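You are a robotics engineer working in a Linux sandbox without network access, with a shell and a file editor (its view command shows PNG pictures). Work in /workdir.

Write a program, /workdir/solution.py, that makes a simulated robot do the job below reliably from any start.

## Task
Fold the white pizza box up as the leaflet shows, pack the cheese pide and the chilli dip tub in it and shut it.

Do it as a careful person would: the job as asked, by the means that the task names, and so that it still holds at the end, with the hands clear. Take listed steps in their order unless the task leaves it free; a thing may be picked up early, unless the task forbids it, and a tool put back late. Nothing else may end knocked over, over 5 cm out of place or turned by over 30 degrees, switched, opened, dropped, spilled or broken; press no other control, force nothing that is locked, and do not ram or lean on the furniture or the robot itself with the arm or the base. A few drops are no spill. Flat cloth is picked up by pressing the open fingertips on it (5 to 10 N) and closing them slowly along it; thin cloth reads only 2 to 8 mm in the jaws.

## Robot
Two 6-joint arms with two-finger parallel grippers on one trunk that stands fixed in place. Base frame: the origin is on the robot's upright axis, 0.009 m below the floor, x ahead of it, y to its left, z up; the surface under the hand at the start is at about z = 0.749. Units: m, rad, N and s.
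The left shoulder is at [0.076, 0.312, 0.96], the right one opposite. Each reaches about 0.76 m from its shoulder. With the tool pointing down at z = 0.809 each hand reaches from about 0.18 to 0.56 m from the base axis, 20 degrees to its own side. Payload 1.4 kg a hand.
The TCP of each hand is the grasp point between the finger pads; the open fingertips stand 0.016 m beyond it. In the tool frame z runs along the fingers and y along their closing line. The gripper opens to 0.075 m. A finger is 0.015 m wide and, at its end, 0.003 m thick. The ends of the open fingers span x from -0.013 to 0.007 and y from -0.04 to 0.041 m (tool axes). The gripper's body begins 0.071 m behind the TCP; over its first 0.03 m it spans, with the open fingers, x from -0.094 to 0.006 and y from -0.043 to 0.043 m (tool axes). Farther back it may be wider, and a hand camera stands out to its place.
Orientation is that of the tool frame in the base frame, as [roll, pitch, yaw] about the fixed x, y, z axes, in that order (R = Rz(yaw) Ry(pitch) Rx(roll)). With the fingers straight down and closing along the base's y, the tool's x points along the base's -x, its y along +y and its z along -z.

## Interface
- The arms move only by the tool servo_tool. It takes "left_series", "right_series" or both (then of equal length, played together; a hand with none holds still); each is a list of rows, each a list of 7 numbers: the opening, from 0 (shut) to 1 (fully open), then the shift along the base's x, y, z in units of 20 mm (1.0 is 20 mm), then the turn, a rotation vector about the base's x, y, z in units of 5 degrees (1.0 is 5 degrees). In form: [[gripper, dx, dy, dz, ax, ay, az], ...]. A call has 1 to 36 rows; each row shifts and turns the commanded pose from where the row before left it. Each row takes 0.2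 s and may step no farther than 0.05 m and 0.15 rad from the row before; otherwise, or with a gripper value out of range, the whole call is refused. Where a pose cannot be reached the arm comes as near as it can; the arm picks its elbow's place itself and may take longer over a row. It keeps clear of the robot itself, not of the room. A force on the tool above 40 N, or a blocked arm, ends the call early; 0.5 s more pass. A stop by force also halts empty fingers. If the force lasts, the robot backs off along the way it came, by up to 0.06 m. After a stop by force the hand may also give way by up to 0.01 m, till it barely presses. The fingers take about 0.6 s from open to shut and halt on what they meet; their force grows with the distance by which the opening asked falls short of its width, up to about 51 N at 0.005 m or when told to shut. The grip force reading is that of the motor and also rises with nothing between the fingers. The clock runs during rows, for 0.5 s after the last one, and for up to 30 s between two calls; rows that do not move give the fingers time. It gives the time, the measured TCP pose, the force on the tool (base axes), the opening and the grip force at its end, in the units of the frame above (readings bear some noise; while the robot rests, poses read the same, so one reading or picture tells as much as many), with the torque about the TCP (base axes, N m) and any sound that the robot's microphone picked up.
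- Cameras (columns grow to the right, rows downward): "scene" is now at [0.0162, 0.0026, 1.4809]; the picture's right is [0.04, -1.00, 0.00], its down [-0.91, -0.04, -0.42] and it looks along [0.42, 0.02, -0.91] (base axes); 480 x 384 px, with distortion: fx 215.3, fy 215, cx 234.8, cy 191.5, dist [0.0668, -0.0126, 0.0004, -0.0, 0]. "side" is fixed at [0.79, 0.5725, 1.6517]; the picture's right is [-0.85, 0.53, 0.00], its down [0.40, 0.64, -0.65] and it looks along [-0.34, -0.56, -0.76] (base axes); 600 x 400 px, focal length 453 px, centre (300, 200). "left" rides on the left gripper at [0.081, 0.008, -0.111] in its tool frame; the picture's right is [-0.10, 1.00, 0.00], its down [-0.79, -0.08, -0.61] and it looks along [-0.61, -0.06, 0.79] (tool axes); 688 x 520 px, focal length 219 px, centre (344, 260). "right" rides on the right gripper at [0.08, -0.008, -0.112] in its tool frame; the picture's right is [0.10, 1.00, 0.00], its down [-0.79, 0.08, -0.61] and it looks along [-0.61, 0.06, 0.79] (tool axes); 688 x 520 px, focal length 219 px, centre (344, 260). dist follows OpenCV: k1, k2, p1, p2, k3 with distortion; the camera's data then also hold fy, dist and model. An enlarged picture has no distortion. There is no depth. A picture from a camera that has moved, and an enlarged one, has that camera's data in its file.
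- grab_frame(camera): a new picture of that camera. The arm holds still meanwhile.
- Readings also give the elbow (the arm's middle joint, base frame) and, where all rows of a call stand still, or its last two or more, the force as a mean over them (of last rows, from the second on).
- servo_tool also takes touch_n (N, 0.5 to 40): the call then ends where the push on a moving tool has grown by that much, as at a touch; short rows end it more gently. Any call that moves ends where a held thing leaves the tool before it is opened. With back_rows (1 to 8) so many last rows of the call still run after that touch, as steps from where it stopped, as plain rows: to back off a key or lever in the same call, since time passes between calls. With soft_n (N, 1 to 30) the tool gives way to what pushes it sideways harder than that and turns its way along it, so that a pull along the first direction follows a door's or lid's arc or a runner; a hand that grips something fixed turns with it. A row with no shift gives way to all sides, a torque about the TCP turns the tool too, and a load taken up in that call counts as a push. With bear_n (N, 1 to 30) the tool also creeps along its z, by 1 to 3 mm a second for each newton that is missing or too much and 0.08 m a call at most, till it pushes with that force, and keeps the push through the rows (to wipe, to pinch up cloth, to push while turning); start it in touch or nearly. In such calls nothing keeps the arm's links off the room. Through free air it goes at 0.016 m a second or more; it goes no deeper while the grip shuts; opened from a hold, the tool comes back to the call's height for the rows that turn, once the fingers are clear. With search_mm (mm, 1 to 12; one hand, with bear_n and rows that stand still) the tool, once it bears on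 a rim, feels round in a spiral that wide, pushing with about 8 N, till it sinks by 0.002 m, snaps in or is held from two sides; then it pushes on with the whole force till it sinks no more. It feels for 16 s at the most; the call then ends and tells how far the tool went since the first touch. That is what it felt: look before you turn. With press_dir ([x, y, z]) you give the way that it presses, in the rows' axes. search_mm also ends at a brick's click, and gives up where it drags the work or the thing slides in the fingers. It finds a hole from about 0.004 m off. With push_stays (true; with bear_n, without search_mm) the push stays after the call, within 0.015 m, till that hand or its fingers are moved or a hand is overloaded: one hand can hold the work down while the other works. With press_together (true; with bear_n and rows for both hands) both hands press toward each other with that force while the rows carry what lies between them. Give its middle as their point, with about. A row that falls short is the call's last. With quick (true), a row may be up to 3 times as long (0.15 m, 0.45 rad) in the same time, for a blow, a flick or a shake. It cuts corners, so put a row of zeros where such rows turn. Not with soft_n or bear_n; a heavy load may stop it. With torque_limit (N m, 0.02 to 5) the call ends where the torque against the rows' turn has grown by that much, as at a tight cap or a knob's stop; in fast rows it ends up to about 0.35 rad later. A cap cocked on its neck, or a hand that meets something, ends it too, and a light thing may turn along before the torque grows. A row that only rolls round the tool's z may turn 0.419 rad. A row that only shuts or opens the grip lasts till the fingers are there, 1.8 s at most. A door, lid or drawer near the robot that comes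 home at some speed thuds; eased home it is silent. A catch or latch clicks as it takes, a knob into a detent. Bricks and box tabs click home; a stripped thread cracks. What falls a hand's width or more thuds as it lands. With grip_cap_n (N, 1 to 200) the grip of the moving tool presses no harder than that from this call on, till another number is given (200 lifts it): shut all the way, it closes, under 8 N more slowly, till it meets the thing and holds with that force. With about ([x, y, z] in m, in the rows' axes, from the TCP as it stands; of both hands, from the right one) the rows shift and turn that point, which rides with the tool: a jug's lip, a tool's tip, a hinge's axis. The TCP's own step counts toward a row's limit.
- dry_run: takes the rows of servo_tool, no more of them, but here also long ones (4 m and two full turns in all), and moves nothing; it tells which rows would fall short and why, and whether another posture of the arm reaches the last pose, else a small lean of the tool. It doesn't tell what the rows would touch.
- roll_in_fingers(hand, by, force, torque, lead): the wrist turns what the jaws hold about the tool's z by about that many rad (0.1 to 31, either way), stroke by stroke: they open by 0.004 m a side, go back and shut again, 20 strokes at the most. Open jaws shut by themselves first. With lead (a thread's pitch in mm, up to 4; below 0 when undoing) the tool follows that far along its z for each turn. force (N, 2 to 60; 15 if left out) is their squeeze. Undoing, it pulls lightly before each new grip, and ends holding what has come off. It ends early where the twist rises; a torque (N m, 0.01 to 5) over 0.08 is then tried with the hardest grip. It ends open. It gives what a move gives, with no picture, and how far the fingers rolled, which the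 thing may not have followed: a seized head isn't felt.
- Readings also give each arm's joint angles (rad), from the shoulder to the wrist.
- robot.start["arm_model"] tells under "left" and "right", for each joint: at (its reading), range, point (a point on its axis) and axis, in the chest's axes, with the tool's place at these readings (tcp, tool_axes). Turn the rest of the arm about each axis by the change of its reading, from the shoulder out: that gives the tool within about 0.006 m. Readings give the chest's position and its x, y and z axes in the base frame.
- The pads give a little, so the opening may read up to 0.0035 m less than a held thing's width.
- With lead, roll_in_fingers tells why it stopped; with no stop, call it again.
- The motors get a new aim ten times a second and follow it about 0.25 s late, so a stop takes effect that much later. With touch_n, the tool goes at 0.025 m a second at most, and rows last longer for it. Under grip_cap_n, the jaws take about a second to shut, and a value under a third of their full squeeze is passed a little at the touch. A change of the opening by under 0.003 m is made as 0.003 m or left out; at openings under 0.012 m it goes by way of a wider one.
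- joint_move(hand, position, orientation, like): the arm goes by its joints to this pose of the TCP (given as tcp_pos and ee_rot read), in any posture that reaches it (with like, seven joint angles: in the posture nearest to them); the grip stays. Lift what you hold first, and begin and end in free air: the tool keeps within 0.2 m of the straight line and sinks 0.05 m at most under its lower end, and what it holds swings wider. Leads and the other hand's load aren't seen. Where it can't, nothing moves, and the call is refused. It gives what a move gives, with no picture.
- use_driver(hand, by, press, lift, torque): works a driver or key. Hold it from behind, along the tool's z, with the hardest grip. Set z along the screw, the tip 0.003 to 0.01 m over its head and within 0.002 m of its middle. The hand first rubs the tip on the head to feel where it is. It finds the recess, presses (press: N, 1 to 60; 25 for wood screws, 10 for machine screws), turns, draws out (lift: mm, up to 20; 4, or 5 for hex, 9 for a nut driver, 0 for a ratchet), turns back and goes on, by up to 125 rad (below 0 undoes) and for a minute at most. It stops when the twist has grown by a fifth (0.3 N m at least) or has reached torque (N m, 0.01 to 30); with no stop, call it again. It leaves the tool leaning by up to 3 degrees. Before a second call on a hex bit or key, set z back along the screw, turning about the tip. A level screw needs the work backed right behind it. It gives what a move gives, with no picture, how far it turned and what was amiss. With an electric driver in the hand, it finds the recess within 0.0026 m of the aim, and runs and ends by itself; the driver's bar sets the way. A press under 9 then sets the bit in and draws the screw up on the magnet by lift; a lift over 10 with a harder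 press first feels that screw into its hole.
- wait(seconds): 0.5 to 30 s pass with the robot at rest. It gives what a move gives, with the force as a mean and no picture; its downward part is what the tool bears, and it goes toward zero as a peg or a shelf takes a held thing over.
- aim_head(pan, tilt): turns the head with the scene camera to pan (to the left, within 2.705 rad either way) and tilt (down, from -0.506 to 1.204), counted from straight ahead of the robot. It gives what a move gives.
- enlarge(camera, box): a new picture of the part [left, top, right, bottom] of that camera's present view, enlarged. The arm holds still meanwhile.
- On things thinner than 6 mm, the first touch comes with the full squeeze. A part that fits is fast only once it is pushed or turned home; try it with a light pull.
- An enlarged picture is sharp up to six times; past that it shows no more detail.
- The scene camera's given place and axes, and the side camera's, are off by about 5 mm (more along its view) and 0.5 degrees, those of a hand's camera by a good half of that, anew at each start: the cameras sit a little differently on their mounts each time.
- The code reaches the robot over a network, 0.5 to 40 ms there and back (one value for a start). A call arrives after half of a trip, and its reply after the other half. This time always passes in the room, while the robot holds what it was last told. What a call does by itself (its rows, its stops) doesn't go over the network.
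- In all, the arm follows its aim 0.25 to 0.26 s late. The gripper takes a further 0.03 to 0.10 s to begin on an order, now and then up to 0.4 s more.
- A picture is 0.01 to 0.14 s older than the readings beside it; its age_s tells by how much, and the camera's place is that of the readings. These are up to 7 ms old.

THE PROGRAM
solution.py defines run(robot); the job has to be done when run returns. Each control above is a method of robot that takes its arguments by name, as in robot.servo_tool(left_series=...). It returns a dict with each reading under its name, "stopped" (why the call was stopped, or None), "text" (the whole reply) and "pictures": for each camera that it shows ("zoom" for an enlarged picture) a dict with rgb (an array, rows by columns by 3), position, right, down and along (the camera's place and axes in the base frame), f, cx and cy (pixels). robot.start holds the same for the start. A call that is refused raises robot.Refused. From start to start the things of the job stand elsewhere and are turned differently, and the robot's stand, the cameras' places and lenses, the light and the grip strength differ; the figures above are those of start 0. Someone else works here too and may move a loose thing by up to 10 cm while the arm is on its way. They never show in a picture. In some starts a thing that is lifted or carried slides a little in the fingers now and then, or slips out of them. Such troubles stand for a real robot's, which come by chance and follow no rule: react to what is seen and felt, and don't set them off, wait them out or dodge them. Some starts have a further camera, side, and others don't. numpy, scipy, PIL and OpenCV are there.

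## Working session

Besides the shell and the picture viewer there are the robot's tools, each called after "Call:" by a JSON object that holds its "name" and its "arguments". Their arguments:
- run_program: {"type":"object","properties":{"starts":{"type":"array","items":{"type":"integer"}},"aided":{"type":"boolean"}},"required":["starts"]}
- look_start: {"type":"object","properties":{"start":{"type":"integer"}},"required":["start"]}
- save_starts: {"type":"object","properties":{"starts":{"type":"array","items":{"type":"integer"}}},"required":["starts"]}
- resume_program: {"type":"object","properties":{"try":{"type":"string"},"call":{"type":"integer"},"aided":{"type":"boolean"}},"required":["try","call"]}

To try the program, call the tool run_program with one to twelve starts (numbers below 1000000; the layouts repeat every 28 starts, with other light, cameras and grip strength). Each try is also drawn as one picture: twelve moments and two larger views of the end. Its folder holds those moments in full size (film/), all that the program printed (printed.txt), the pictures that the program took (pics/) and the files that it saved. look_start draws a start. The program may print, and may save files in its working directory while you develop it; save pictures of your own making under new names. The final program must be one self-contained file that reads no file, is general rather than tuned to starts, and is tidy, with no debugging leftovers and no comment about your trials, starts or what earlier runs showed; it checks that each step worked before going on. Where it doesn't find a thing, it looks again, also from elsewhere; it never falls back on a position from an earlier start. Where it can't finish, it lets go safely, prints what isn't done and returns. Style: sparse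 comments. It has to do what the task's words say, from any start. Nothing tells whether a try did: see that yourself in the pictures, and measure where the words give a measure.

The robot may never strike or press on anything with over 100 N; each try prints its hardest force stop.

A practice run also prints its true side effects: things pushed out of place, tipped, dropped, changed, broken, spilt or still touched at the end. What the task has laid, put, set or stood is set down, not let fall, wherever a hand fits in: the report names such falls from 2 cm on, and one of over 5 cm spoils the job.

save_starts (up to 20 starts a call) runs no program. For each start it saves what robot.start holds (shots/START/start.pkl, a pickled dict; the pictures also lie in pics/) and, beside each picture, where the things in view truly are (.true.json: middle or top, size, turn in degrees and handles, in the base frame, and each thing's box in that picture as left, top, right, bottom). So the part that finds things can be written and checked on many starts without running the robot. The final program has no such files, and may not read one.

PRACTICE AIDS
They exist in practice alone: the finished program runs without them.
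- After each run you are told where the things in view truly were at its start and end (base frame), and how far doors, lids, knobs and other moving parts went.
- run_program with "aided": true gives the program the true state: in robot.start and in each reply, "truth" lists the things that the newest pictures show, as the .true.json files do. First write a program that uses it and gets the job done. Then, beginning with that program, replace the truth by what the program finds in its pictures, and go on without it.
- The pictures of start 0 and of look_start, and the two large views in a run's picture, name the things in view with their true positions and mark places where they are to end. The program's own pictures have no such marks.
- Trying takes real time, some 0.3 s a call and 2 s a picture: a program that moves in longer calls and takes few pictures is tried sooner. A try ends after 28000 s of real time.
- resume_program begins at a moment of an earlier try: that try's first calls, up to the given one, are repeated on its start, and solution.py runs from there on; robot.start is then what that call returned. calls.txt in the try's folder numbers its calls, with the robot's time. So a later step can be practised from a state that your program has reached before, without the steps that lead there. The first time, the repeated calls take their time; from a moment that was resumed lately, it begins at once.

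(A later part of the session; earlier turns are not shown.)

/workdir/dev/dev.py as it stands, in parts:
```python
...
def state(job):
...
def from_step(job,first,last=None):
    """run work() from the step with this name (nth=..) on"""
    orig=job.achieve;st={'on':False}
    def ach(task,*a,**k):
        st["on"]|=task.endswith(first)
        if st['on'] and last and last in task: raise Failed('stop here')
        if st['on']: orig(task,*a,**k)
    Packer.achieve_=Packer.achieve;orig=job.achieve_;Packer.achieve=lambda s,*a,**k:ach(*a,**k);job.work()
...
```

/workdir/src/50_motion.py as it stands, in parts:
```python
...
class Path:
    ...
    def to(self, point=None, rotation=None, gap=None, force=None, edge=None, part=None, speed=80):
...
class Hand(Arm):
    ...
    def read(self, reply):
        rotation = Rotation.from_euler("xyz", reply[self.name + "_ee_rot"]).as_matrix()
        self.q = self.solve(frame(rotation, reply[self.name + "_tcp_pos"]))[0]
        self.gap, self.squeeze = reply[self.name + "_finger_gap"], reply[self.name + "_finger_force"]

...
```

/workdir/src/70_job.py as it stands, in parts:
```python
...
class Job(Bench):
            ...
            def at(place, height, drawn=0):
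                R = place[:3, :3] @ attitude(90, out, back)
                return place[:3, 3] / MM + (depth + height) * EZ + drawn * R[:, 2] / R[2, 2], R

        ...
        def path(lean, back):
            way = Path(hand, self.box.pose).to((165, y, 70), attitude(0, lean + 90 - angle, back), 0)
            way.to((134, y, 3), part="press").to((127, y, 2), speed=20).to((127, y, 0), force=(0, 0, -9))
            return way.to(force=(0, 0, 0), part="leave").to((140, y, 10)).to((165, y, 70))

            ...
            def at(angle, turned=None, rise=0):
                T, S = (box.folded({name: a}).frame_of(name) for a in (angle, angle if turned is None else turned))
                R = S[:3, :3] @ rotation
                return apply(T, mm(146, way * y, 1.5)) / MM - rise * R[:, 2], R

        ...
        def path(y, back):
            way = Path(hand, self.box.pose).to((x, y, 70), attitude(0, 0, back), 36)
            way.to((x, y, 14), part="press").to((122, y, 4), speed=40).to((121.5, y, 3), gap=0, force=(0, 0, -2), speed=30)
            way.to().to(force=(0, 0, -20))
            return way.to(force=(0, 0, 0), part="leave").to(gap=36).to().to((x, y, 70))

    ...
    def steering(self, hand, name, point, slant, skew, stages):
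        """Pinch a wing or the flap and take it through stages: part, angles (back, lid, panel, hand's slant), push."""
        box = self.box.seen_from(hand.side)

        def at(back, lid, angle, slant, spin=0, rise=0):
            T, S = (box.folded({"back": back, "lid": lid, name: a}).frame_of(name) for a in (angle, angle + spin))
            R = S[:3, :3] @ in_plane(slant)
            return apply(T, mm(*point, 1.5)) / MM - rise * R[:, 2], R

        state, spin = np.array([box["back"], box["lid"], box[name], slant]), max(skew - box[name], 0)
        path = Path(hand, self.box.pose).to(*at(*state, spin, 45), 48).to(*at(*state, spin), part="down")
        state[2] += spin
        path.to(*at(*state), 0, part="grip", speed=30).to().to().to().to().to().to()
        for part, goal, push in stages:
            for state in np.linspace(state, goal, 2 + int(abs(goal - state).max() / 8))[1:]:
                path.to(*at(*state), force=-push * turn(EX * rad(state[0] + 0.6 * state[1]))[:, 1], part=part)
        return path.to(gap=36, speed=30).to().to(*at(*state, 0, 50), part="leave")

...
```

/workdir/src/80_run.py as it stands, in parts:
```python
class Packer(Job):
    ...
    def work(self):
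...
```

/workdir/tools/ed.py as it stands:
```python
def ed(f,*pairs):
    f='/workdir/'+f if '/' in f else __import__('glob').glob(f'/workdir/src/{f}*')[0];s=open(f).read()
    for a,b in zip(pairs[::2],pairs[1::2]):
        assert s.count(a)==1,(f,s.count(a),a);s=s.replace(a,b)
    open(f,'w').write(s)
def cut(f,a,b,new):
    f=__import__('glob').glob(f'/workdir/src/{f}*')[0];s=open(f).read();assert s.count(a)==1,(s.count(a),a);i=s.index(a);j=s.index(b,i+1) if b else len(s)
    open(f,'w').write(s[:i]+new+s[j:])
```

View /workdir/pics/m0.png

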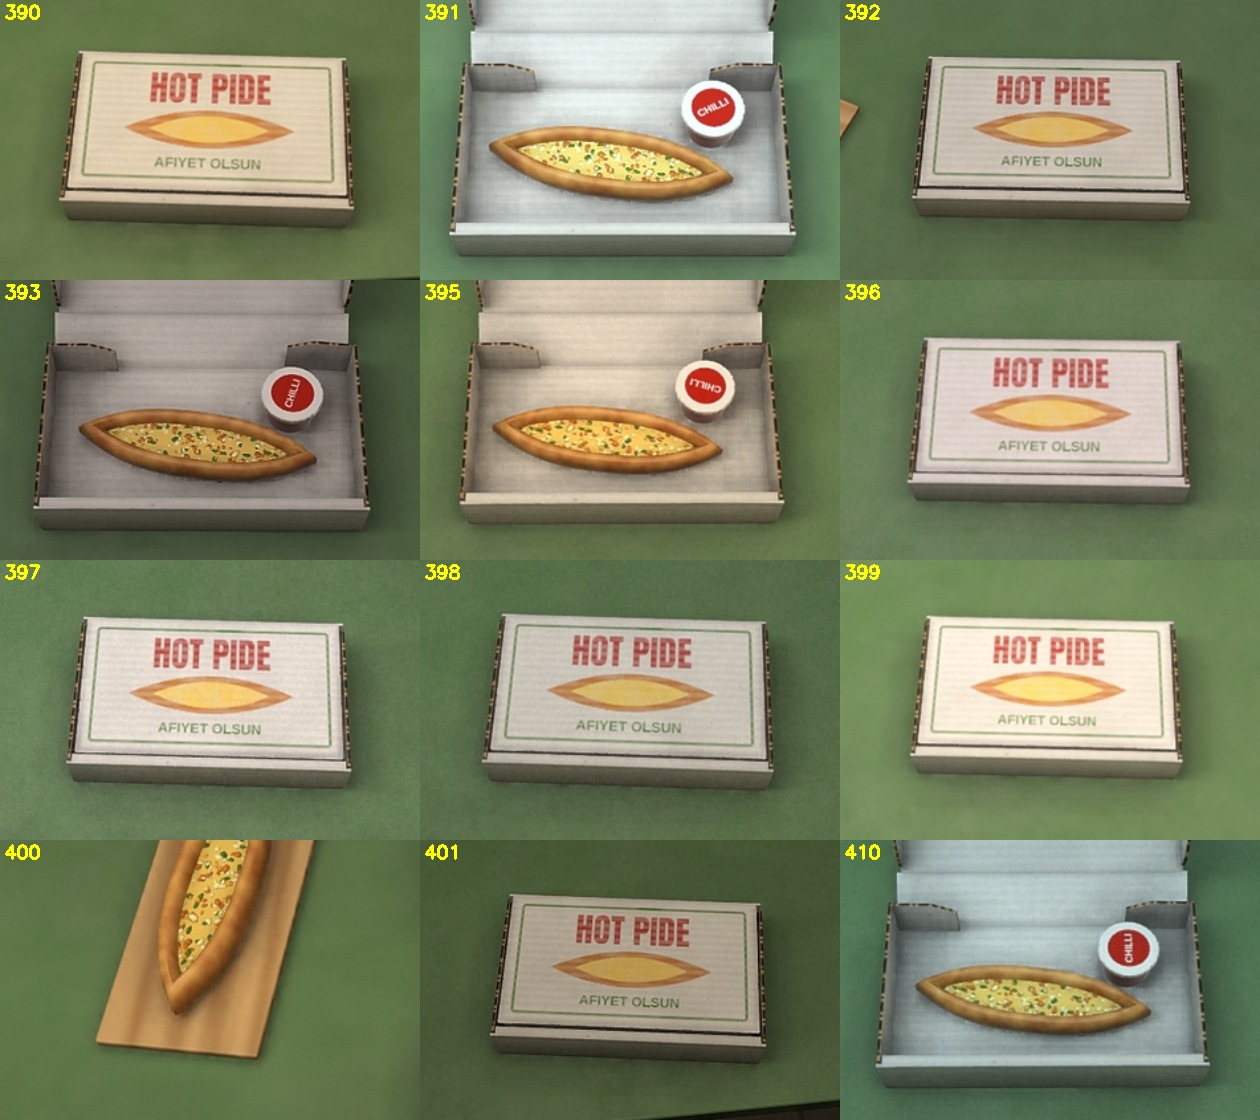

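```bash
cd /workdir; for d in runs/123_*; do f=$(ls $d/pics/*.png | tail -1); echo $d $(stat -c %y $d/solution.py | cut -c12-19) $(basename $f) $(stat -c %y $f | cut -c12-19) "| printed $(stat -c %y $d/printed.txt | cut -c12-19):" $(tail -c 300 $d/printed.txt); done; df -h /workdir /tmp | cat
```

```text
runs/123_start390 19:11:42 478_zoom.png 00:00:00 | printed 19:42:03: The box is folded, packed and shut.
runs/123_start391 19:13:24 498_left.png 00:00:00 | printed 19:13:24:
runs/123_start392 19:12:13 504_zoom.png 00:00:00 | printed 19:44:31: The box is folded, packed and shut.
runs/123_start393 19:12:57 516_left.png 00:00:00 | printed 19:12:58:
runs/123_start395 19:13:22 509_left.png 00:00:00 | printed 19:13:22:
runs/123_start396 19:12:23 504_zoom.png 00:00:00 | printed 19:45:04: The box is folded, packed and shut.
runs/123_start397 19:11:42 489_zoom.png 00:00:00 | printed 19:43:54: The box is folded, packed and shut.
runs/123_start398 19:12:22 473_zoom.png 00:00:00 | printed 19:42:00: The box is folded, packed and shut.
runs/123_start399 19:11:42 516_zoom.png 00:00:00 | printed 19:44:13: Trouble (fold the flap): the card is not in the left hand The box is folded, packed and shut.
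runs/123_start400 19:13:25 503_zoom.png 00:00:00 | printed 19:39:58: Trouble (fold the right wing): the card is not in the right hand Trouble (fold the right wing): the card is not in the right hand
runs/123_start401 19:11:39 516_zoom.png 00:00:00 | printed 19:45:09: The box is folded, packed and shut.
runs/123_start410 19:12:22 509_left.png 00:00:00 | printed 19:12:23:
Filesystem      Size  Used Avail Use% Mounted on
/dev/vda        252G   20G   62G  25% /
/dev/vda        252G   20G   62G  25% /
```

```bash
cd /workdir; ls runs/123_start400/pics/*.png | tail -32 | xargs -n1 basename | tr '\n' ' '; python3 - <<'E'
import glob,cv2,numpy as np
F=sorted(glob.glob('runs/123_start400/pics/*.png'))[-22:-6]
ims=[]
for f in F:
    im=cv2.resize(cv2.imread(f),(400,320));cv2.putText(im,f.split('/')[-1],(4,18),0,.6,(0,255,255),2);ims.append(im)
cv2.imwrite('pics/m0.png',np.vstack([np.hstack(ims[i:i+4]) for i in range(0,len(ims),4)]))
E
```

```text
335_zoom.png 338_left.png 371_zoom.png 375_left.png 383_zoom.png 384_scene.png 385_zoom.png 388_left.png 394_zoom.png 397_left.png 406_zoom.png 409_left.png 422_zoom.png 423_scene.png 424_zoom.png 427_left.png 438_zoom.png 439_scene.png 440_zoom.png 443_left.png 454_zoom.png 458_right.png 472_zoom.png 476_left.png 489_zoom.png 490_scene.png 491_zoom.png 494_left.png 500_zoom.png 501_zoom.png 502_scene.png 503_zoom.png 
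```

View /workdir/pics/m0.png

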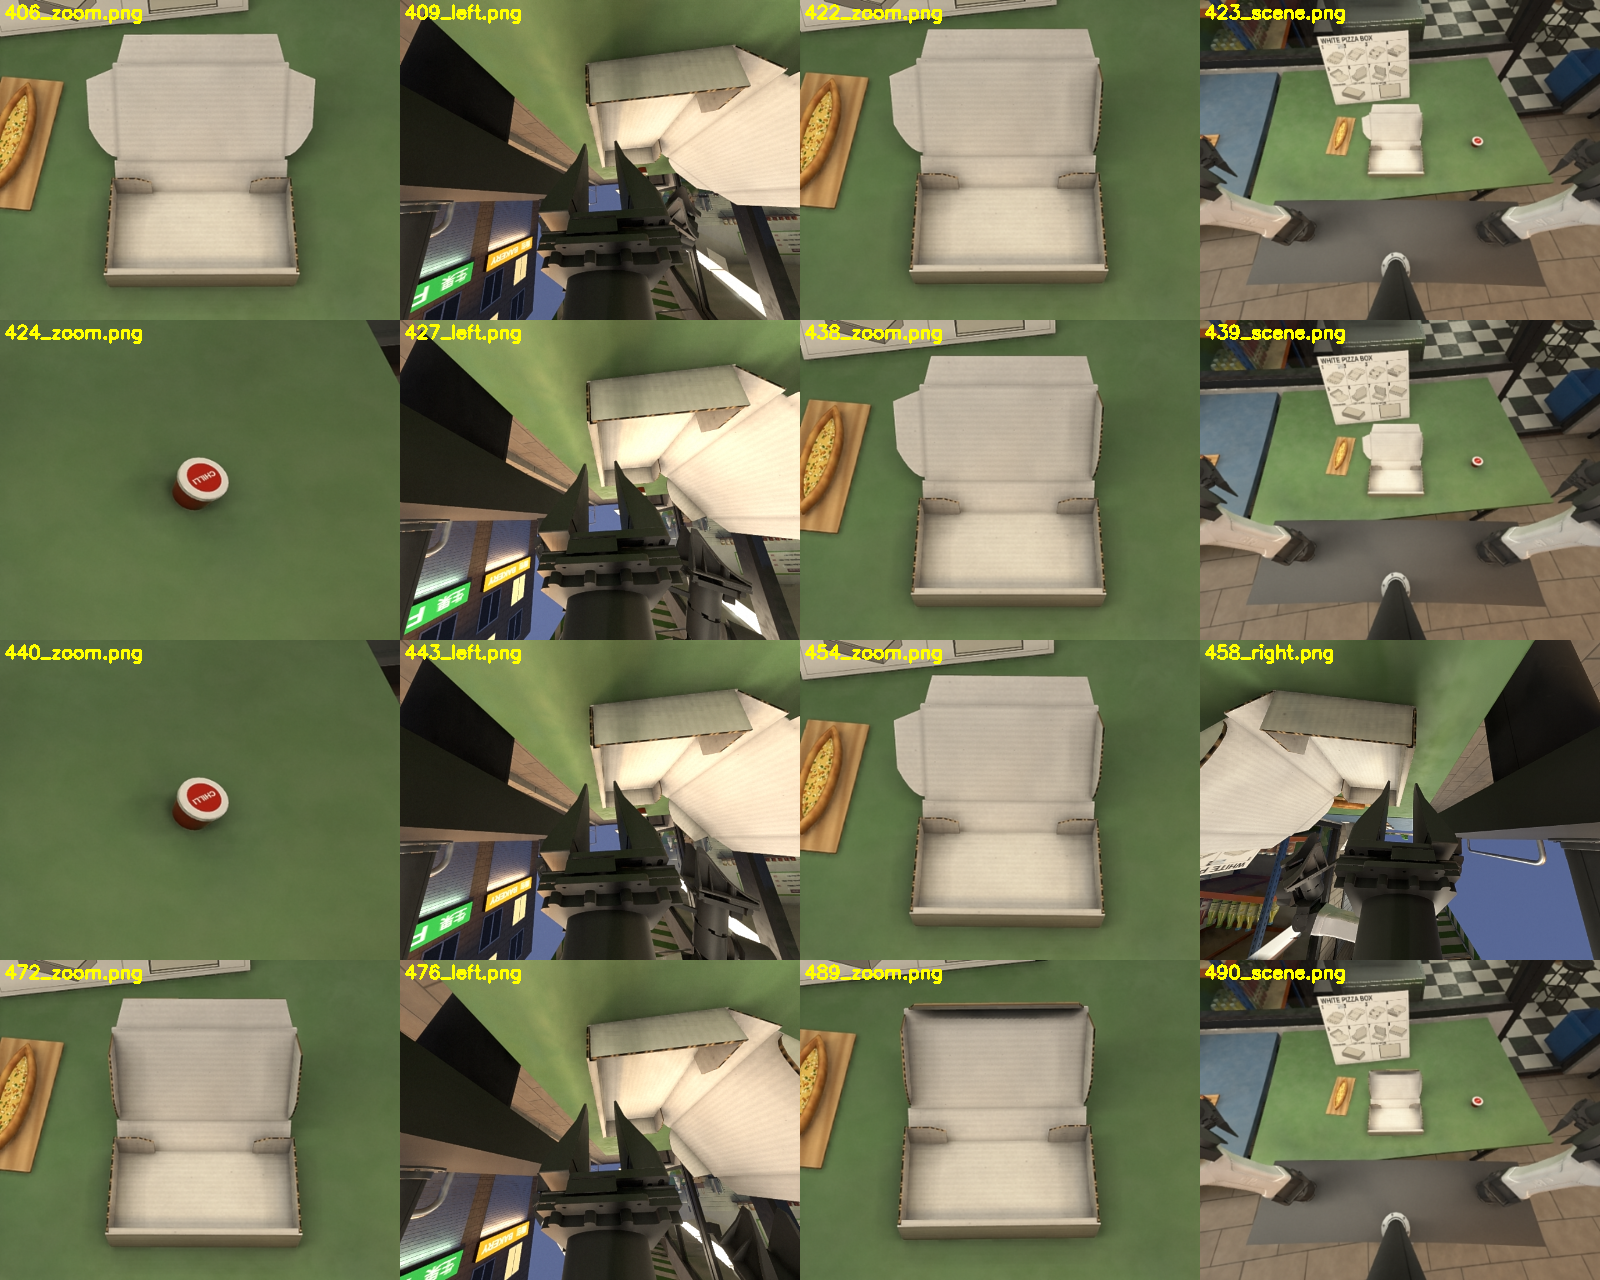

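```bash
cd /workdir; tools/build <<'E'
FROM=None
def script(job,resumed):
    job.work()
E
```

```text
(no output)
```

Call:
{"name": "run_program", "arguments": {"starts": [400,410,399], "aided": true}}

```text
start 400: the program ran to its end; ended at 1208 s after 538 calls; force stops 0; side effects: none; picture: runs/124_start400/film.png
truly, at the start (base frame, m): white pizza box middle [0.443, -0.097, 0.75], turned -117.0 degrees; cheese pide middle [0.519, 0.28, 0.765], turned -8.0 degrees; white pizza box inside top [0.444, -0.098, 0.751], turned -117.0 degrees; chilli dip tub middle [0.492, -0.304, 0.764], turned 118.0 degrees; pide board middle [0.519, 0.28, 0.751], turned -96.0 degrees; white pizza box right side middle [0.377, -0.225, 0.75], turned to 0.0 degrees (shut 90.0, open 0.0); white pizza box right front ear middle [0.291, -0.181, 0.75], turned to -0.0 degrees (shut 90.0, open 0.0); white pizza box right back ear middle [0.461, -0.268, 0.75], turned to -0.0 degrees (shut 90.0, open 0.0); white pizza box right lid wing middle [0.548, -0.301, 0.75], turned to 0.0 degrees (shut 90.0, open 0.0); white pizza box left front ear middle [0.422, 0.075, 0.75], turned to 0.0 degrees (shut 90.0, open 0.0)
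truly, at the end (base frame, m): white pizza box middle [0.373, 0.0, 0.75], turned -92.0 degrees; cheese pide middle [0.365, 0.016, 0.762], turned -101.0 degrees; white pizza box inside top [0.375, 0.0, 0.751], turned -92.0 degrees; chilli dip tub middle [0.397, -0.07, 0.767], turned 136.0 degrees; pide board middle [0.519, 0.281, 0.751], turned -96.0 degrees
truly, parts that move: white pizza box right side turns from 90 (shut) to 0 (open) degrees: 0 at the start, 0 to 152.6 on the way, 89.8 at the end; white pizza box right front ear turns from 90 (shut) to 0 (open) degrees: -0 at the start, -51.1 to 157.6 on the way, 89.6 at the end; white pizza box right back ear turns from 90 (shut) to 0 (open) degrees: -0 at the start, -51.1 to 153.7 on the way, 89.4 at the end; white pizza box right lid wing turns from 90 (shut) to 0 (open) degrees: 0 at the start, 0 to 148.4 on the way, 88.1 at the end; white pizza box left front ear turns from 90 (shut) to 0 (open) degrees: 0 at the start, -27.9 to 153.2 on the way, 89.6 at the end; white pizza box front wall turns from 90 (shut) to 0 (open) degrees: -0 at the start, -0 to 91.3 on the way, 89.3 at the end; white pizza box wall top turns from 90 (shut) to 0 (open) degrees: -0 at the start, -0 to 98 on the way, 88.1 at the end; white pizza box inner wall turns from 90 (shut) to 0 (open) degrees: 0 at the start, 0 to 109.8 on the way, 91 at the end

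start 410: the program ran to its end; ended at 1044 s after 475 calls; force stops 0; side effects: none; picture: runs/124_start410/film.png
truly, at the start (base frame, m): white pizza box middle [0.411, 0.117, 0.75], turned -95.0 degrees; cheese pide middle [0.512, 0.446, 0.766], turned 29.0 degrees; white pizza box inside top [0.413, 0.117, 0.752], turned -95.0 degrees; chilli dip tub middle [0.343, -0.12, 0.765], turned 70.0 degrees; white pizza box right front ear middle [0.303, -0.019, 0.75], turned to -0.0 degrees (shut 90.0, open 0.0); white pizza box right side middle [0.4, -0.027, 0.75], turned to 0.0 degrees (shut 90.0, open 0.0); white pizza box wall top middle [0.292, 0.127, 0.75], turned to -0.0 degrees (shut 90.0, open 0.0); white pizza box inner wall middle [0.266, 0.129, 0.75], turned to -0.0 degrees (shut 90.0, open 0.0); white pizza box front wall middle [0.317, 0.125, 0.75], turned to -0.0 degrees (shut 90.0, open 0.0); white pizza box right back ear middle [0.493, -0.034, 0.75], turned to 0.0 degrees (shut 90.0, open 0.0); white pizza box back wall middle [0.505, 0.109, 0.75], turned to -0.0 degrees (shut 90.0, open 0.0); pide board middle [0.512, 0.446, 0.752], turned -59.0 degrees; white pizza box left front ear middle [0.327, 0.269, 0.75], turned to -0.0 degrees (shut 90.0, open 0.0); white pizza box right lid wing middle [0.586, -0.032, 0.75], turned to 0.0 degrees (shut 90.0, open 0.0); white pizza box left side middle [0.423, 0.261, 0.75], turned to 0.0 degrees (shut 90.0, open 0.0); white pizza box lid middle [0.594, 0.102, 0.75], turned to -0.0 degrees (shut 90.0, open 0.0)
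truly, at the end (base frame, m): white pizza box middle [0.374, 0.005, 0.75], turned -93.0 degrees; cheese pide middle [0.368, 0.012, 0.763], turned -100.0 degrees; white pizza box inside top [0.375, 0.005, 0.752], turned -93.0 degrees; chilli dip tub middle [0.405, -0.065, 0.768], turned 28.0 degrees; pide board middle [0.512, 0.446, 0.752], turned -59.0 degrees
truly, parts that move: white pizza box right front ear turns from 90 (shut) to 0 (open) degrees: -0 at the start, -27.9 to 153.1 on the way, 89.6 at the end; white pizza box right side turns from 90 (shut) to 0 (open) degrees: 0 at the start, 0 to 146.5 on the way, 90.4 at the end; white pizza box wall top turns from 90 (shut) to 0 (open) degrees: -0 at the start, -0 to 97.1 on the way, 89.4 at the end; white pizza box inner wall turns from 90 (shut) to 0 (open) degrees: -0 at the start, -0 to 109.5 on the way, 89.7 at the end; white pizza box front wall turns from 90 (shut) to 0 (open) degrees: -0 at the start, -0 to 91.3 on the way, 89.3 at the end; white pizza box right back ear turns from 90 (shut) to 0 (open) degrees: 0 at the start, -27.9 to 152 on the way, 89.4 at the end; white pizza box back wall turns from 90 (shut) to 0 (open) degrees: -0 at the start, -0.9 to 89.2 on the way, 88.6 at the end; white pizza box left front ear turns from 90 (shut) to 0 (open) degrees: -0 at the start, -27.9 to 152.6 on the way, 89.6 at the end

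start 399: the program ran to its end; ended at 1086 s after 485 calls; force stops 0; side effects: none; picture: runs/124_start399/film.png
truly, at the start (base frame, m): white pizza box middle [0.397, 0.043, 0.736], turned -94.0 degrees; cheese pide middle [0.496, 0.372, 0.751], turned 45.0 degrees; white pizza box inside top [0.399, 0.042, 0.737], turned -94.0 degrees; chilli dip tub middle [0.351, -0.216, 0.75], turned 119.0 degrees; white pizza box left front ear middle [0.31, 0.193, 0.736], turned to -0.0 degrees (shut 90.0, open 0.0); white pizza box right front ear middle [0.291, -0.095, 0.736], turned to -0.0 degrees (shut 90.0, open 0.0); white pizza box front wall middle [0.303, 0.049, 0.736], turned to -0.0 degrees (shut 90.0, open 0.0); white pizza box wall top middle [0.277, 0.05, 0.736], turned to -0.0 degrees (shut 90.0, open 0.0); white pizza box left side middle [0.407, 0.186, 0.736], turned to 0.0 degrees (shut 90.0, open 0.0); white pizza box inner wall middle [0.252, 0.052, 0.736], turned to -0.0 degrees (shut 90.0, open 0.0); white pizza box right side middle [0.388, -0.101, 0.736], turned to 0.0 degrees (shut 90.0, open 0.0); white pizza box left back ear middle [0.5, 0.18, 0.736], turned to 0.0 degrees (shut 90.0, open 0.0); white pizza box back wall middle [0.491, 0.036, 0.736], turned to -0.0 degrees (shut 90.0, open 0.0); white pizza box right back ear middle [0.481, -0.107, 0.736], turned to 0.0 degrees (shut 90.0, open 0.0); pide board middle [0.496, 0.372, 0.737], turned -43.0 degrees; white pizza box left lid wing middle [0.592, 0.164, 0.736], turned to 0.0 degrees (shut 90.0, open 0.0)
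truly, at the end (base frame, m): white pizza box middle [0.384, -0.002, 0.736], turned -91.0 degrees; cheese pide middle [0.383, 0.006, 0.748], turned -98.0 degrees; white pizza box inside top [0.385, -0.002, 0.737], turned -91.0 degrees; chilli dip tub middle [0.415, -0.075, 0.753], turned 142.0 degrees; pide board middle [0.496, 0.372, 0.737], turned -43.0 degrees
truly, parts that move: white pizza box left front ear turns from 90 (shut) to 0 (open) degrees: -0 at the start, -22.7 to 152.9 on the way, 89.6 at the end; white pizza box right front ear turns from 90 (shut) to 0 (open) degrees: -0 at the start, -27.9 to 153.1 on the way, 89.6 at the end; white pizza box front wall turns from 90 (shut) to 0 (open) degrees: -0 at the start, -0 to 91.1 on the way, 89.4 at the end; white pizza box wall top turns from 90 (shut) to 0 (open) degrees: -0 at the start, -0 to 96.8 on the way, 84.3 at the end; white pizza box left side turns from 90 (shut) to 0 (open) degrees: 0 at the start, 0 to 144.1 on the way, 90 at the end; white pizza box inner wall turns from 90 (shut) to 0 (open) degrees: -0 at the start, -0 to 109.7 on the way, 94.8 at the end; white pizza box right side turns from 90 (shut) to 0 (open) degrees: 0 at the start, 0 to 146.6 on the way, 89.7 at the end; white pizza box left back ear turns from 90 (shut) to 0 (open) degrees: 0 at the start, -22.7 to 154.5 on the way, 90 at the end
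Trouble (lay the box ready): the tub is not in the fingers
Trouble (fold the right wing): the card is not in the right hand
```

```bash
cd /workdir; for s in 400 399 410; do echo "#### $s"; grep -n 'AGAIN\|ERROR\|!!' runs/124_start$s/log.txt | grep -v 'heard' | cut -c1-200; done; for s in 400 399; do echo "### $s"; awk '/CP.*fold the back /{n++} n>=2' runs/124_start$s/log.txt | awk '{print} /CP.*fold the right wing/{exit}' | cut -c1-210; done
```

```text
#### 400
138:AGAIN fold the right front ear
165:AGAIN fold the right back ear
204:AGAIN fold the left back ear
228:AGAIN fold the front
303:AGAIN fold the right wing
320:AGAIN fold the right wing
#### 399
52:ERROR Failed('the tub is not in the fingers') [('place_blank', 1268), ('set_tub_aside', 1383), ('carry', 1360)]
54:AGAIN lay the box ready
120:AGAIN fold the right back ear
159:AGAIN fold the left back ear
241:ERROR Failed('the card is not in the right hand') [('<lambda>', 1943), ('fold_wing', 1764), ('turn_in', 1757), ('clamp', 884), ('check_card', 754)]
243:AGAIN fold the right wing
290:AGAIN fold the flap
#### 410
150:AGAIN fold the right back ear
189:AGAIN fold the left back ear
### 400
== CP 395 fold the back t 830 real 783
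    plan right 13 #0
    plan left 5 #1
    sight left 268 270 2.5
     r.down (142 170 105) e(1 2 4) F(-1 0 -1) l.press (85 -67 22) e(5 1 0) F(-1 0 -2) 
     l.grip (82 -67 22) e(2 1 0) F(0 0 -10) g9 
     r.grip (140 160 106) e(2 1 -4) F(0 0 0) g8  back=49 RW=10 box+[2 0 0 1 0]
     r.lift (144 58 136) e(6 -1 -2) F(-2 2 -3) g3  lid=6 RW=31
     clamp 18.7 0.0028 
     clamp 55.5 0.0022  lid=10 RW=33 box+[3 2 0 1 0]
     r.fold (90 80 134) e(-7 -5 -1) F(1 1 -1) g2  back=68 lid=19 flap=-12 RW=148 box+[-2 -1  0 -1  0]
     r.ease (114 122 132) e(-1 0 4) F(0 0 -1)  back=46 lid=11 flap=-1 RW=89
     r.leave (114 112 175) e(3 0 -2) F(0 0 1) 
     l.leave (81 -69 57) e(1 -1 -5) F(1 0 3) 
   look 412 317/361 [376.  -1.] -89 [11. -2.] front=90/89? rim=90/91? inner=90/88? back=38/46? lid=17/11? RS=89/90? RF=94/90? RB=92/90? RW=85/89? LS=89/90? LF=91/90? LB=90/90?
AGAIN fold the right wing
     tub fit 1.88 1229 [(1229, 0, 0)]
   found tub [ 480. -394.] 0 [ 8. -2.] 118.0 0
  shift to [0.37 0.  ] -89.99999999999999
    plan right 8 #0
    plan left 5 #1
    sight left 245 267 1.4
     r.down (116 144 121) e(-4 2 2) F(0 1 0) l.press (82 -66 22) e(2 2 0) F(-1 0 0) 
     l.grip (82 -65 22) e(2 3 0) F(0 0 -10) g9  inner=89
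     r.grip (118 146 119) e(-2 4 -1) F(0 0 1) g3  RW=85 box+[ 2 -1  0  0  0]
     r.lift (120 58 142) e(0 10 5) F(0 -3 2) g3  back=80 box+[-2 -1  1 -1  1]
     clamp 55.9 0.0022 
     r.fold (113 83 139) e(17 -3 4) F(-3 1 -1) g3  back=68 flap=-13 RW=144 box+[-5 -3  0 -2  0]
     r.ease (114 125 132) e(0 3 3) F(0 0 -1)  back=46 lid=8 flap=-1 RW=89 box+[ 3  3 -1  2 -1]
     r.leave (111 112 173) e(1 0 -4) F(0 0 1) 
     l.leave (82 -67 58) e(2 1 -4) F(1 0 2) 
   look 429 286/361 [376.  -2.] -90 [13. -2.] front=90/89? rim=90/90? inner=90/89? back=34/46? lid=17/8? RS=89/90? RF=94/90? RB=92/90? RW=83/89? LS=89/90? LF=91/90? LB=90/90?
AGAIN fold the right wing
     tub fit 1.88 1184 [(1184, 0, 0)]
   found tub [ 480. -394.] 0 [ 8. -2.] 118.0 0
  shift to [0.37 0.  ] -89.99999999999999
    plan right 8 #1
    plan left 5 #1
    sight left 278 276 0.7
     r.down (120 150 119) e(0 1 5) F(0 1 -2) l.press (83 -66 22) e(3 2 0) F(-1 0 -1) 
     l.grip (82 -66 21) e(2 2 -1) F(0 -1 -10) g9 
     r.grip (121 149 116) e(0 0 2) F(0 0 -1) g3  RW=83
     r.lift (121 59 143) e(1 11 6) F(1 -3 2) g3  back=79 lid=10
     clamp 55.8 0.0022 
     r.fold (115 76 141) e(19 -5 6) F(-4 2 -2) g3  back=68 lid=14 flap=-12 RW=144 box+[-7 -4  2 -4  1]
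     r.ease (114 118 134) e(1 2 3) F(0 0 -1)  back=45 lid=8 flap=-1 RW=89 box+[ 3  4 -2  2 -1]
     r.leave (113 105 174) e(4 2 -5) F(0 -1 2) 
     l.leave (84 -67 57) e(4 1 -5) F(1 -1 1)  rim=90
   look 446 303/361 [373.  -2.] -91 [13. -2.] front=90/89? rim=90/90? inner=90/89? back=35/45? lid=17/8? RS=89/90? RF=94/90? RB=92/90? RW=84/89? LS=89/90? LF=91/90? LB=90/90?
== CP 446 fold the right wing t 982 real 989
### 399
== CP 328 fold the back t 694 real 657
    plan right 7 #0
    plan left 5 #1
    sight left 287 285 2.6
     r.down (142 170 106) e(1 3 4) F(-1 1 -1) l.press (80 -63 23) e(0 5 1) F(-1 0 -1) 
     l.grip (78 -63 23) e(-2 5 1) F(0 0 -9) g9  inner=89 box+[6 1 0 1 0]
     r.grip (139 159 108) e(2 0 -2) F(0 0 0) 
     r.lift (140 58 136) e(2 -1 -2) F(0 1 -1) 
     clamp 19.3 0.0 
     clamp 38.9 0.0 
ERROR Failed('the card is not in the right hand') [('<lambda>', 1943), ('fold_wing', 1764), ('turn_in', 1757), ('clamp', 884), ('check_card', 754)]
   look 342 314/361 [377.   4.] -88 [-6.  3.] front=90/89? rim=90/90? inner=90/89? back=44/43? RS=89/90? RF=92/90? RB=91/90? LS=89/90? LF=91/90? LB=91/90?
AGAIN fold the right wing
     tub fit 1.91 1433 [(1433, 0, 0)]
   found tub [ 386. -278.] 0 [-7.  3.] 124.0 0
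  shift to [0.37 0.  ] -89.99999999999999
    plan right 9 #1
    plan left 5 #1
    sight left 280 281 2.0
     r.down (143 172 102) e(2 0 4) F(-1 1 -1) l.press (79 -64 24) e(-1 4 2) F(-1 0 -1)  rim=90 box+[-6  3  0  1  0]
     l.grip (77 -64 24) e(-3 4 2) F(0 0 -10) g9  back=43 box+[ 4  0  0 -1  0]
     r.grip (142 163 103) e(5 0 -4) F(-1 0 0) g6  back=49 lid=-3 RW=12
     r.lift (149 62 136) e(11 4 -2) F(-2 0 -1) g5  back=88 lid=6 RW=10
     clamp 9.4 0.0053 
     clamp 49.7 0.0023  back=84 lid=8 RW=29
     r.fold (88 72 134) e(-8 -8 -1) F(1 2 -1) g2  back=70 lid=20 flap=-11 RW=150
     r.ease (116 116 134) e(1 0 3) F(0 0 -1)  back=45 lid=10 flap=-1 RW=90
     r.leave (113 102 175) e(3 -1 -5) F(0 0 1) 
     l.leave (81 -69 61) e(1 -1 -1) F(0 0 1) 
   look 361 298/358 [383.   5.] -89 [-4.  4.] front=90/89? rim=90/89? inner=90/90? back=40/45? lid=17/10? RS=89/90? RF=92/90? RB=91/90? RW=88/90? LS=89/90? LF=91/90? LB=91/90?
== CP 361 fold the right wing t 780 real 752
```

```bash
cd /workdir; sed -n 40,58p runs/124_start399/log.txt | cut -c1-200; sed -n 228,230p runs/124_start399/log.txt | cut -c1-200;  sed -n 274,310p runs/124_start399/log.txt | cut -c1-200; grep -c 'card is not in' runs/1[01]*_start*/printed.txt | grep -v ':0' | tr '\n' ' '
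```

```text
    plan right 106 #0
    sight right 263 259 2.0
== CP 66 find the box with the hands t 104 real 68
     tub fit 1.91 1507 [(1507, 0, 0)]
   found tub [ 346. -212.] 0 [-5.  4.] 119.0 0
    plan right 44 #0
     tub fit 1.89 1430 [(1430, 0, 0)]
   found tub [ 344. -210.] 0 [-7.  6.] 119.0 0
     r.down (347 -213 769) e(2 -1 19) F(1 -1 -12) 
     r.grip (346 -212 751) e(1 0 1) F(0 0 -1) 
   take 25.3 0.1
     r.lift (344 -213 760) e(-2 -1 -2) F(0 0 1) 
ERROR Failed('the tub is not in the fingers') [('place_blank', 1268), ('set_tub_aside', 1383), ('carry', 1360)]
   look 78 491/491 [390.  46.] -94 [-7.  3.]
AGAIN lay the box ready
     tub fit 1.91 1443 [(1443, 0, 0)]
   found tub [ 386. -278.] 0 [-7.  3.] 124.0 0
  goal [0.38 0.  ] -89.99999999999999 miss [-10. -46.] 4.0
    plan right 14 #0
     r.leave (189 195 105) e(1 -2 -6) F(0 -1 1) 
     l.leave (33 1 65) e(3 1 -5) F(0 -1 2) 
   look 328 305/361 [377.   1.] -89 [-5.  4.] front=90/89? rim=90/92? inner=90/87? back=46/45? RS=89/90? RF=92/90? RB=91/90? LS=89/90? LF=91/90? LB=91/90?
     r.leave (83 -69 58) e(3 -1 -4) F(1 0 2)  rim=88
   look 378 307/357 [387.   5.] -89 [-4.  4.] front=90/89? rim=90/88? inner=90/91? back=44/46? lid=17/14? RS=89/90? RF=92/90? RB=91/90? RW=88/90? LS=89/90? LF=91/90? LB=91/90? LW=89/88?
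== CP 378 fold the left wing t 834 real 820
    plan left 32 #4
    plan right 8 #0
    sight right 252 250 4.5
     l.down (28 179 170) e(3 2 5) F(-1 1 -1) r.press (81 -66 25) e(1 2 3) F(-1 0 -3) g31 
     r.grip (80 -65 24) e(0 3 2) F(-1 0 -12) g9  box+[4 0 0 0 0]
     l.grip (26 170 178) e(1 8 11) F(-1 1 -2) g2  back=40 lid=19 flap=40
     l.lift (26 172 170) e(1 7 8) F(-1 1 -1) g2  back=37 flap=55
     clamp 50.1 0.0025 
     l.fold (18 212 110) e(-7 3 16) F(2 3 3) g2  back=22 lid=10 flap=123 box+[16 -4  3 -2  3]
     l.ease (23 188 142) e(-2 3 3) F(1 -1 1)  back=32 lid=13 flap=76 box+[-3  2 -1  1 -1]
     l.leave (45 157 173) e(-1 2 0) F(0 -1 1)  flap=73
     r.leave (83 -69 60) e(3 -1 -2) F(0 0 0)  back=34 box+[-2 -1 -2 -1 -2]
   look 395 258/291 [399.   2.] -91 [-7.  4.] front=90/89? rim=90/87? inner=90/92? back=29/34? lid=17/12? flap=59/73? RS=89/90? RF=92/90? RB=91/90? RW=88/89? LS=89/90? LF=91/90? LB=91/90? LW=89/88?
AGAIN fold the flap
     tub fit 1.91 1431 [(1431, 0, 0)]
   found tub [ 386. -278.] 0 [-7.  3.] 124.0 0
  shift to [0.37 0.  ] -89.99999999999999
    plan left 44 #0
    sight left 144 144 2.6
     l.down (0 -66 32) e(0 2 4) F(-1 0 -2) 
     l.grip (2 -67 30) e(2 1 2) F(0 0 -1) g9  inner=94
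     l.slide (-3 -91 30) e(0 6 2) F(0 0 -1) g9  box+[-23  -2   0   1   0]
     l.leave (1 -95 69) e(4 2 -4) F(0 0 2)  rim=86
   look 406 250/293 [378.  -0.] -89 [-5.  4.] front=90/89? rim=90/86? inner=90/93? back=29/34? lid=17/12? flap=59/73? RS=89/90? RF=92/90? RB=91/90? RW=88/89? LS=89/90? LF=91/90? LB=91/90? LW=89/88?
    plan left 32 #0
    plan right 8 #0
    sight right 220 217 3.9
     l.down (27 201 139) e(2 2 2) F(0 1 0) r.press (81 -67 26) e(1 1 4) F(-1 1 -4) g31 
     r.grip (79 -66 26) e(-1 2 4) F(-1 0 -13) g9  box+[3 0 0 0 0]
     l.grip (27 196 133) e(2 1 -2) F(0 0 0) g2  lid=10 flap=71
     l.lift (27 163 154) e(2 4 -3) F(2 -5 4) g2  back=44 lid=15 flap=83
     clamp 50.1 0.0021 
     l.fold (21 215 111) e(-4 6 18) F(3 -1 3) g2  back=26 lid=11 flap=125 box+[10 -3  3 -1  2]
     l.ease (25 188 137) e(0 3 -3) F(1 -2 2)  back=35 flap=75 box+[-2  1 -2  0 -1]
runs/115_start381/printed.txt:1 
```

```bash
cd /workdir; sed -n 8,36p src/30_box.py; grep -h -A1 '^     [lr]\.grip (1[34][0-9] 1[56]' runs/1[012]*_start*/log.txt 2>/dev/null | cut -c1-110 | grep -v '^--' | paste - - | cut -c1-220 | tail -30
```

```text
def lay_out():
    """The blank's panels, lying flat: x to the right, y toward the lid. A panel's first edge is its crease."""
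    def across(near, far):
        return [(-near[0], near[1]), near, far, (-far[0], far[1])]

    shapes = {"base": (None, across((121.5, -71.5), (121.5, 71.5))),
              "front": ("base", across((123, -71.5), (123, -116.5))),
              "rim": ("front", across((118.5, -116.5), (118.5, -123.4))),
              "inner": ("rim", across((118.5, -123.4), (115.8, -165.1))),
              "back": ("base", across((121.2, 71.5), (121.2, 116.5))),
              "lid": ("back", across((117.5, 116.5), (117.5, 249.5))),
              "flap": ("lid", across((111.6, 249.5), (100.2, 285.4)))}
    for s in (1, -1):
        for name, parent, corners in (
                ("side", "base", [(121.5, -68.2), (121.5, 68.2), (166.5, 68.2), (166.5, -68.2)]),
                ("front ear", sided(s, "side"),
                 [(125.3, -68.2), (164.4, -68.2), (164.4, -105.7), (154.7, -125.6), (125.3, -125.6)]),
                ("back ear", sided(s, "side"),
                 [(125.3, 68.2), (164.4, 68.2), (164.4, 101.1), (154.1, 120.8), (125.3, 120.8)]),
                ("wing", "lid", [(117.5, 123.5), (117.5, 242.3), (153.7, 227.9), (153.7, 163.7), (146, 148.6),
                                 (139, 137.9), (130, 128.7), (124.5, 125)])):
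            shapes[sided(s, name)] = (parent, [(s * x, y) for x, y in corners])
    panels = {}
    for name, (parent, corners) in shapes.items():
        corners = np.c_[MM * np.array(corners), np.full(len(corners), CARD / 2)]
        out = np.cross(unit(corners[1] - corners[0]), EZ)
        pivot = corners[:2].mean(0)
        if out @ (corners[2] - pivot) > 0:
     r.grip (140 160 106) e(2 1 -4) F(0 0 0) g5  back=47 RW=20	     r.lift (146 62 137) e(9 3 -1) F(-1 1 -1) g4  back=86 lid=7
     r.grip (139 168 97) e(2 -2 -3) F(0 0 -1) g13 	     r.lift (146 60 136) e(9 1 -2) F(-1 1 -2) g5  back=86 lid=6 RW=17
     r.grip (140 159 105) e(2 0 -5) F(0 0 0) g4  RW=22	     r.lift (143 60 134) e(6 1 -4) F(-1 0 0) g4  back=84 lid=8 RW=28 box+[2 1 0 1 0]
     r.grip (142 160 106) e(5 3 -5) F(-1 -1 0) g7  back=50 RW=10	     r.lift (146 60 135) e(9 1 -3) F(-1 1 -1) g3  lid=10 RW=26
     r.grip (139 159 108) e(2 0 -2) F(0 0 0) 	     r.lift (140 58 136) e(2 -1 -2) F(0 1 -1) 
     r.grip (142 163 103) e(5 0 -4) F(-1 0 0) g6  back=49 lid=-3 RW=12	     r.lift (149 62 136) e(11 4 -2) F(-2 0 -1) g5  back=88 lid=6 RW=10
     l.grip (140 150 114) e(3 4 -2) F(-1 0 0) g7  back=49 LW=12	     l.lift (145 67 137) e(8 8 -1) F(-1 0 0) g7  front=90 lid=15
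     r.grip (140 160 106) e(2 1 -4) F(0 0 0) g8  back=49 RW=10 box+[2 0 0 1 0]	     r.lift (144 58 136) e(6 -1 -2) F(-2 2 -3) g3  lid=6 RW=31
     l.grip (141 157 105) e(6 2 -5) F(-1 0 0) g12  LW=13	     l.lift (143 60 135) e(8 5 -3) F(-1 -1 1) g8  lid=15 LW=22
     r.grip (136 159 102) e(-1 -1 -6) F(1 -1 1) g6  back=47 RW=22	     r.lift (141 58 134) e(4 -1 -4) F(0 0 1) g4  back=86 lid=6 RW=26
```

```bash
cd /workdir; python3 - <<'E'
exec(open('tools/ed.py').read())
ed('70',""".to(*at(*state, spin, 45), 48).to(*at(*state, spin), part="down")
        state[2] += spin
        path.to(*at(*state), 0, part="grip", speed=30).to().to().to().to().to().to()
""",""".to(*at(*state, spin, 45), 48).to(*at(*state, spin, -3), part="down")
        path.to(gap=18, part="grip", speed=30).to().to().to()
        state[2] += spin
        path.to(*at(*state), 0, speed=30).to().to().to().to().to().to()
""")
E
tools/build <<'E'
FROM='124_start399/cp328'
def script(job,resumed):
    from_step(job,'fold the right wing','pack the')
E
```

```text
(no output)
```

Call:
{"name": "resume_program", "arguments": {"try": "124_start399", "call": 328, "aided": true}}

```text
start 399: the program ran to its end; ended at 884 s after 61 calls; force stops 0; side effects: none; picture: runs/125_start399/film.png
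truly, at the start (base frame, m): white pizza box middle [0.397, 0.043, 0.736], turned -94.0 degrees; cheese pide middle [0.496, 0.372, 0.751], turned 45.0 degrees; white pizza box inside top [0.399, 0.042, 0.737], turned -94.0 degrees; chilli dip tub middle [0.351, -0.216, 0.75], turned 119.0 degrees; white pizza box left front ear middle [0.31, 0.193, 0.736], turned to -0.0 degrees (shut 90.0, open 0.0); white pizza box right front ear middle [0.291, -0.095, 0.736], turned to -0.0 degrees (shut 90.0, open 0.0); white pizza box front wall middle [0.303, 0.049, 0.736], turned to -0.0 degrees (shut 90.0, open 0.0); white pizza box wall top middle [0.277, 0.05, 0.736], turned to -0.0 degrees (shut 90.0, open 0.0); white pizza box left side middle [0.407, 0.186, 0.736], turned to 0.0 degrees (shut 90.0, open 0.0); white pizza box inner wall middle [0.252, 0.052, 0.736], turned to -0.0 degrees (shut 90.0, open 0.0); white pizza box right side middle [0.388, -0.101, 0.736], turned to 0.0 degrees (shut 90.0, open 0.0); white pizza box left back ear middle [0.5, 0.18, 0.736], turned to 0.0 degrees (shut 90.0, open 0.0); white pizza box back wall middle [0.491, 0.036, 0.736], turned to -0.0 degrees (shut 90.0, open 0.0); white pizza box right back ear middle [0.481, -0.107, 0.736], turned to 0.0 degrees (shut 90.0, open 0.0); pide board middle [0.496, 0.372, 0.737], turned -43.0 degrees; white pizza box left lid wing middle [0.592, 0.164, 0.736], turned to 0.0 degrees (shut 90.0, open 0.0)
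truly, at the end (base frame, m): white pizza box middle [0.383, -0.002, 0.736], turned -90.0 degrees; cheese pide middle [0.496, 0.372, 0.751], turned 45.0 degrees; white pizza box inside top [0.385, -0.002, 0.737], turned -90.0 degrees; chilli dip tub middle [0.393, -0.282, 0.75], turned 124.0 degrees; pide board middle [0.496, 0.372, 0.737], turned -43.0 degrees
truly, parts that move: white pizza box left front ear turns from 90 (shut) to 0 (open) degrees: -0 at the start, -22.7 to 152.9 on the way, 89.6 at the end; white pizza box right front ear turns from 90 (shut) to 0 (open) degrees: -0 at the start, -27.9 to 153.1 on the way, 89.6 at the end; white pizza box front wall turns from 90 (shut) to 0 (open) degrees: -0 at the start, -0 to 91.1 on the way, 89.4 at the end; white pizza box wall top turns from 90 (shut) to 0 (open) degrees: -0 at the start, -0 to 96.8 on the way, 87.3 at the end; white pizza box left side turns from 90 (shut) to 0 (open) degrees: 0 at the start, 0 to 144.1 on the way, 90.1 at the end; white pizza box inner wall turns from 90 (shut) to 0 (open) degrees: -0 at the start, -0 to 109.7 on the way, 91.7 at the end; white pizza box right side turns from 90 (shut) to 0 (open) degrees: 0 at the start, 0 to 146.6 on the way, 89.8 at the end; white pizza box left back ear turns from 90 (shut) to 0 (open) degrees: 0 at the start, -22.7 to 154.5 on the way, 90 at the end
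```

```bash
cd /workdir; cat runs/125_start399/log.txt | grep -v 'tub\|plan\|leave' | sed 's/front=.*back/back/; s/ [RL][SFB]=[0-9/?]*//g' | cut -c1-150| tail -60
```

```text
resume /workdir/runs/124_start399/cp328_694.pkl
    sight left 284 284 2.8
     r.down (140 169 104) e(2 1 4) F(-1 1 -1) l.press (81 -63 23) e(1 5 1) F(-1 0 -1) 
     l.grip (79 -63 22) e(-1 5 0) F(0 0 -10) g9  inner=89 box+[4 0 0 1 0]
     r.grip (142 161 105) e(4 2 -5) F(-1 0 0) g7  back=50 lid=-1 RW=9
     r.lift (147 59 135) e(9 1 -3) F(-1 0 -1) g3  lid=8 RW=24
     clamp 50.0 0.0023  RW=30
     r.fold (90 78 134) e(-7 -7 -1) F(1 1 -1) g2  back=66 lid=20 flap=-10 RW=148
     r.ease (115 122 130) e(0 -1 1) F(0 0 0)  back=46 lid=12 flap=-1 RW=88
   look 343 302/358 [383.  -0.] -89 [-4.  4.] back=42/46? lid=17/12? RW=87/88?
== CP 343 fold the right wing t 746 real 855
    sight right 244 259 4.2
     l.down (139 156 115) e(0 3 5) F(-1 1 -1) r.press (82 -66 24) e(2 2 2) F(-1 0 -3) 
     r.grip (81 -66 23) e(1 2 1) F(0 0 -12) g9  box+[ 4 -1  0 -1  0]
     l.grip (140 145 114) e(3 2 -4) F(0 0 0) g8  back=49 LW=10
     l.lift (141 61 135) e(4 2 -3) F(0 0 1) g2  front=90 lid=18 LW=31
     clamp 50.2 0.0023 
     l.fold (93 81 132) e(-4 -3 -3) F(0 1 1) g2  back=65 lid=22 flap=-16 LW=150
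     l.ease (114 122 131) e(-1 0 2) F(0 0 0)  back=46 lid=14 flap=-5 LW=89
   look 358 302/356 [386.  -0.] -89 [-4.  4.] back=44/46? lid=17/14? RW=87/88? LW=90/89?
== CP 358 fold the left wing t 801 real 959
    sight right 257 259 4.0
     l.down (25 179 165) e(1 1 3) F(0 0 -1) r.press (82 -66 25) e(2 2 3) F(-1 1 -3) g31 
     r.grip (81 -65 25) e(1 3 3) F(-1 0 -12) g9  inner=91 box+[3 0 0 1 0]
     l.grip (23 176 179) e(-2 13 12) F(0 -1 -1) g8  back=44 lid=18 flap=11
     l.lift (24 177 177) e(-1 13 15) F(0 0 -1) g9  back=42 flap=22
     clamp 15.6 0.0087 
     clamp 22.5 0.0067  flap=29
     clamp 50.1 0.0023  back=38 flap=60
     l.fold (17 210 107) e(-8 1 14) F(1 4 3) g2  back=22 lid=9 flap=126 box+[15 -3  3 -3  3]
     l.ease (21 190 140) e(-4 5 1) F(1 -3 1)  back=31 lid=12 flap=79
   look 378 239/291 [397.  -1.] -92 [-4.  4.] back=28/34? lid=17/11? flap=77/75? RW=87/88? LW=90/89?
== CP 378 fold the flap t 862 real 1054
  shift to [0.37 0.  ] -89.99999999999999
    sight left 144 136 4.6
     l.down (-1 -67 29) e(-1 1 1) F(0 0 -1) 
     l.grip (0 -67 28) e(0 1 0) F(0 0 0) g9  box+[2 0 0 0 0]
     l.slide (-2 -88 28) e(-1 7 0) F(0 -1 1) g9  rim=88 box+[-20   3   1   2   1]
   look 389 249/293 [379.   1.] -90 [-4.  3.] back=28/34? lid=17/11? flap=77/75? RW=87/88? LW=90/89?
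== CP 389 move the box within reach t 884 real 1075
ERROR Failed('stop here') [('from_step', 2042), ('work', 1948), ('<lambda>', 2042), ('ach', 2040)]
```

```bash
cd /workdir; tools/final; awk 'length>130' solution.py; grep -n '#dev\|log(\|oops\|checkpoint' solution.py | grep -v np.log; cp solution.py old/final_126.py; rm -rf old/src_126; cp -r src old/src_126; wc -l solution.py
```

```text
1935 solution.py
```

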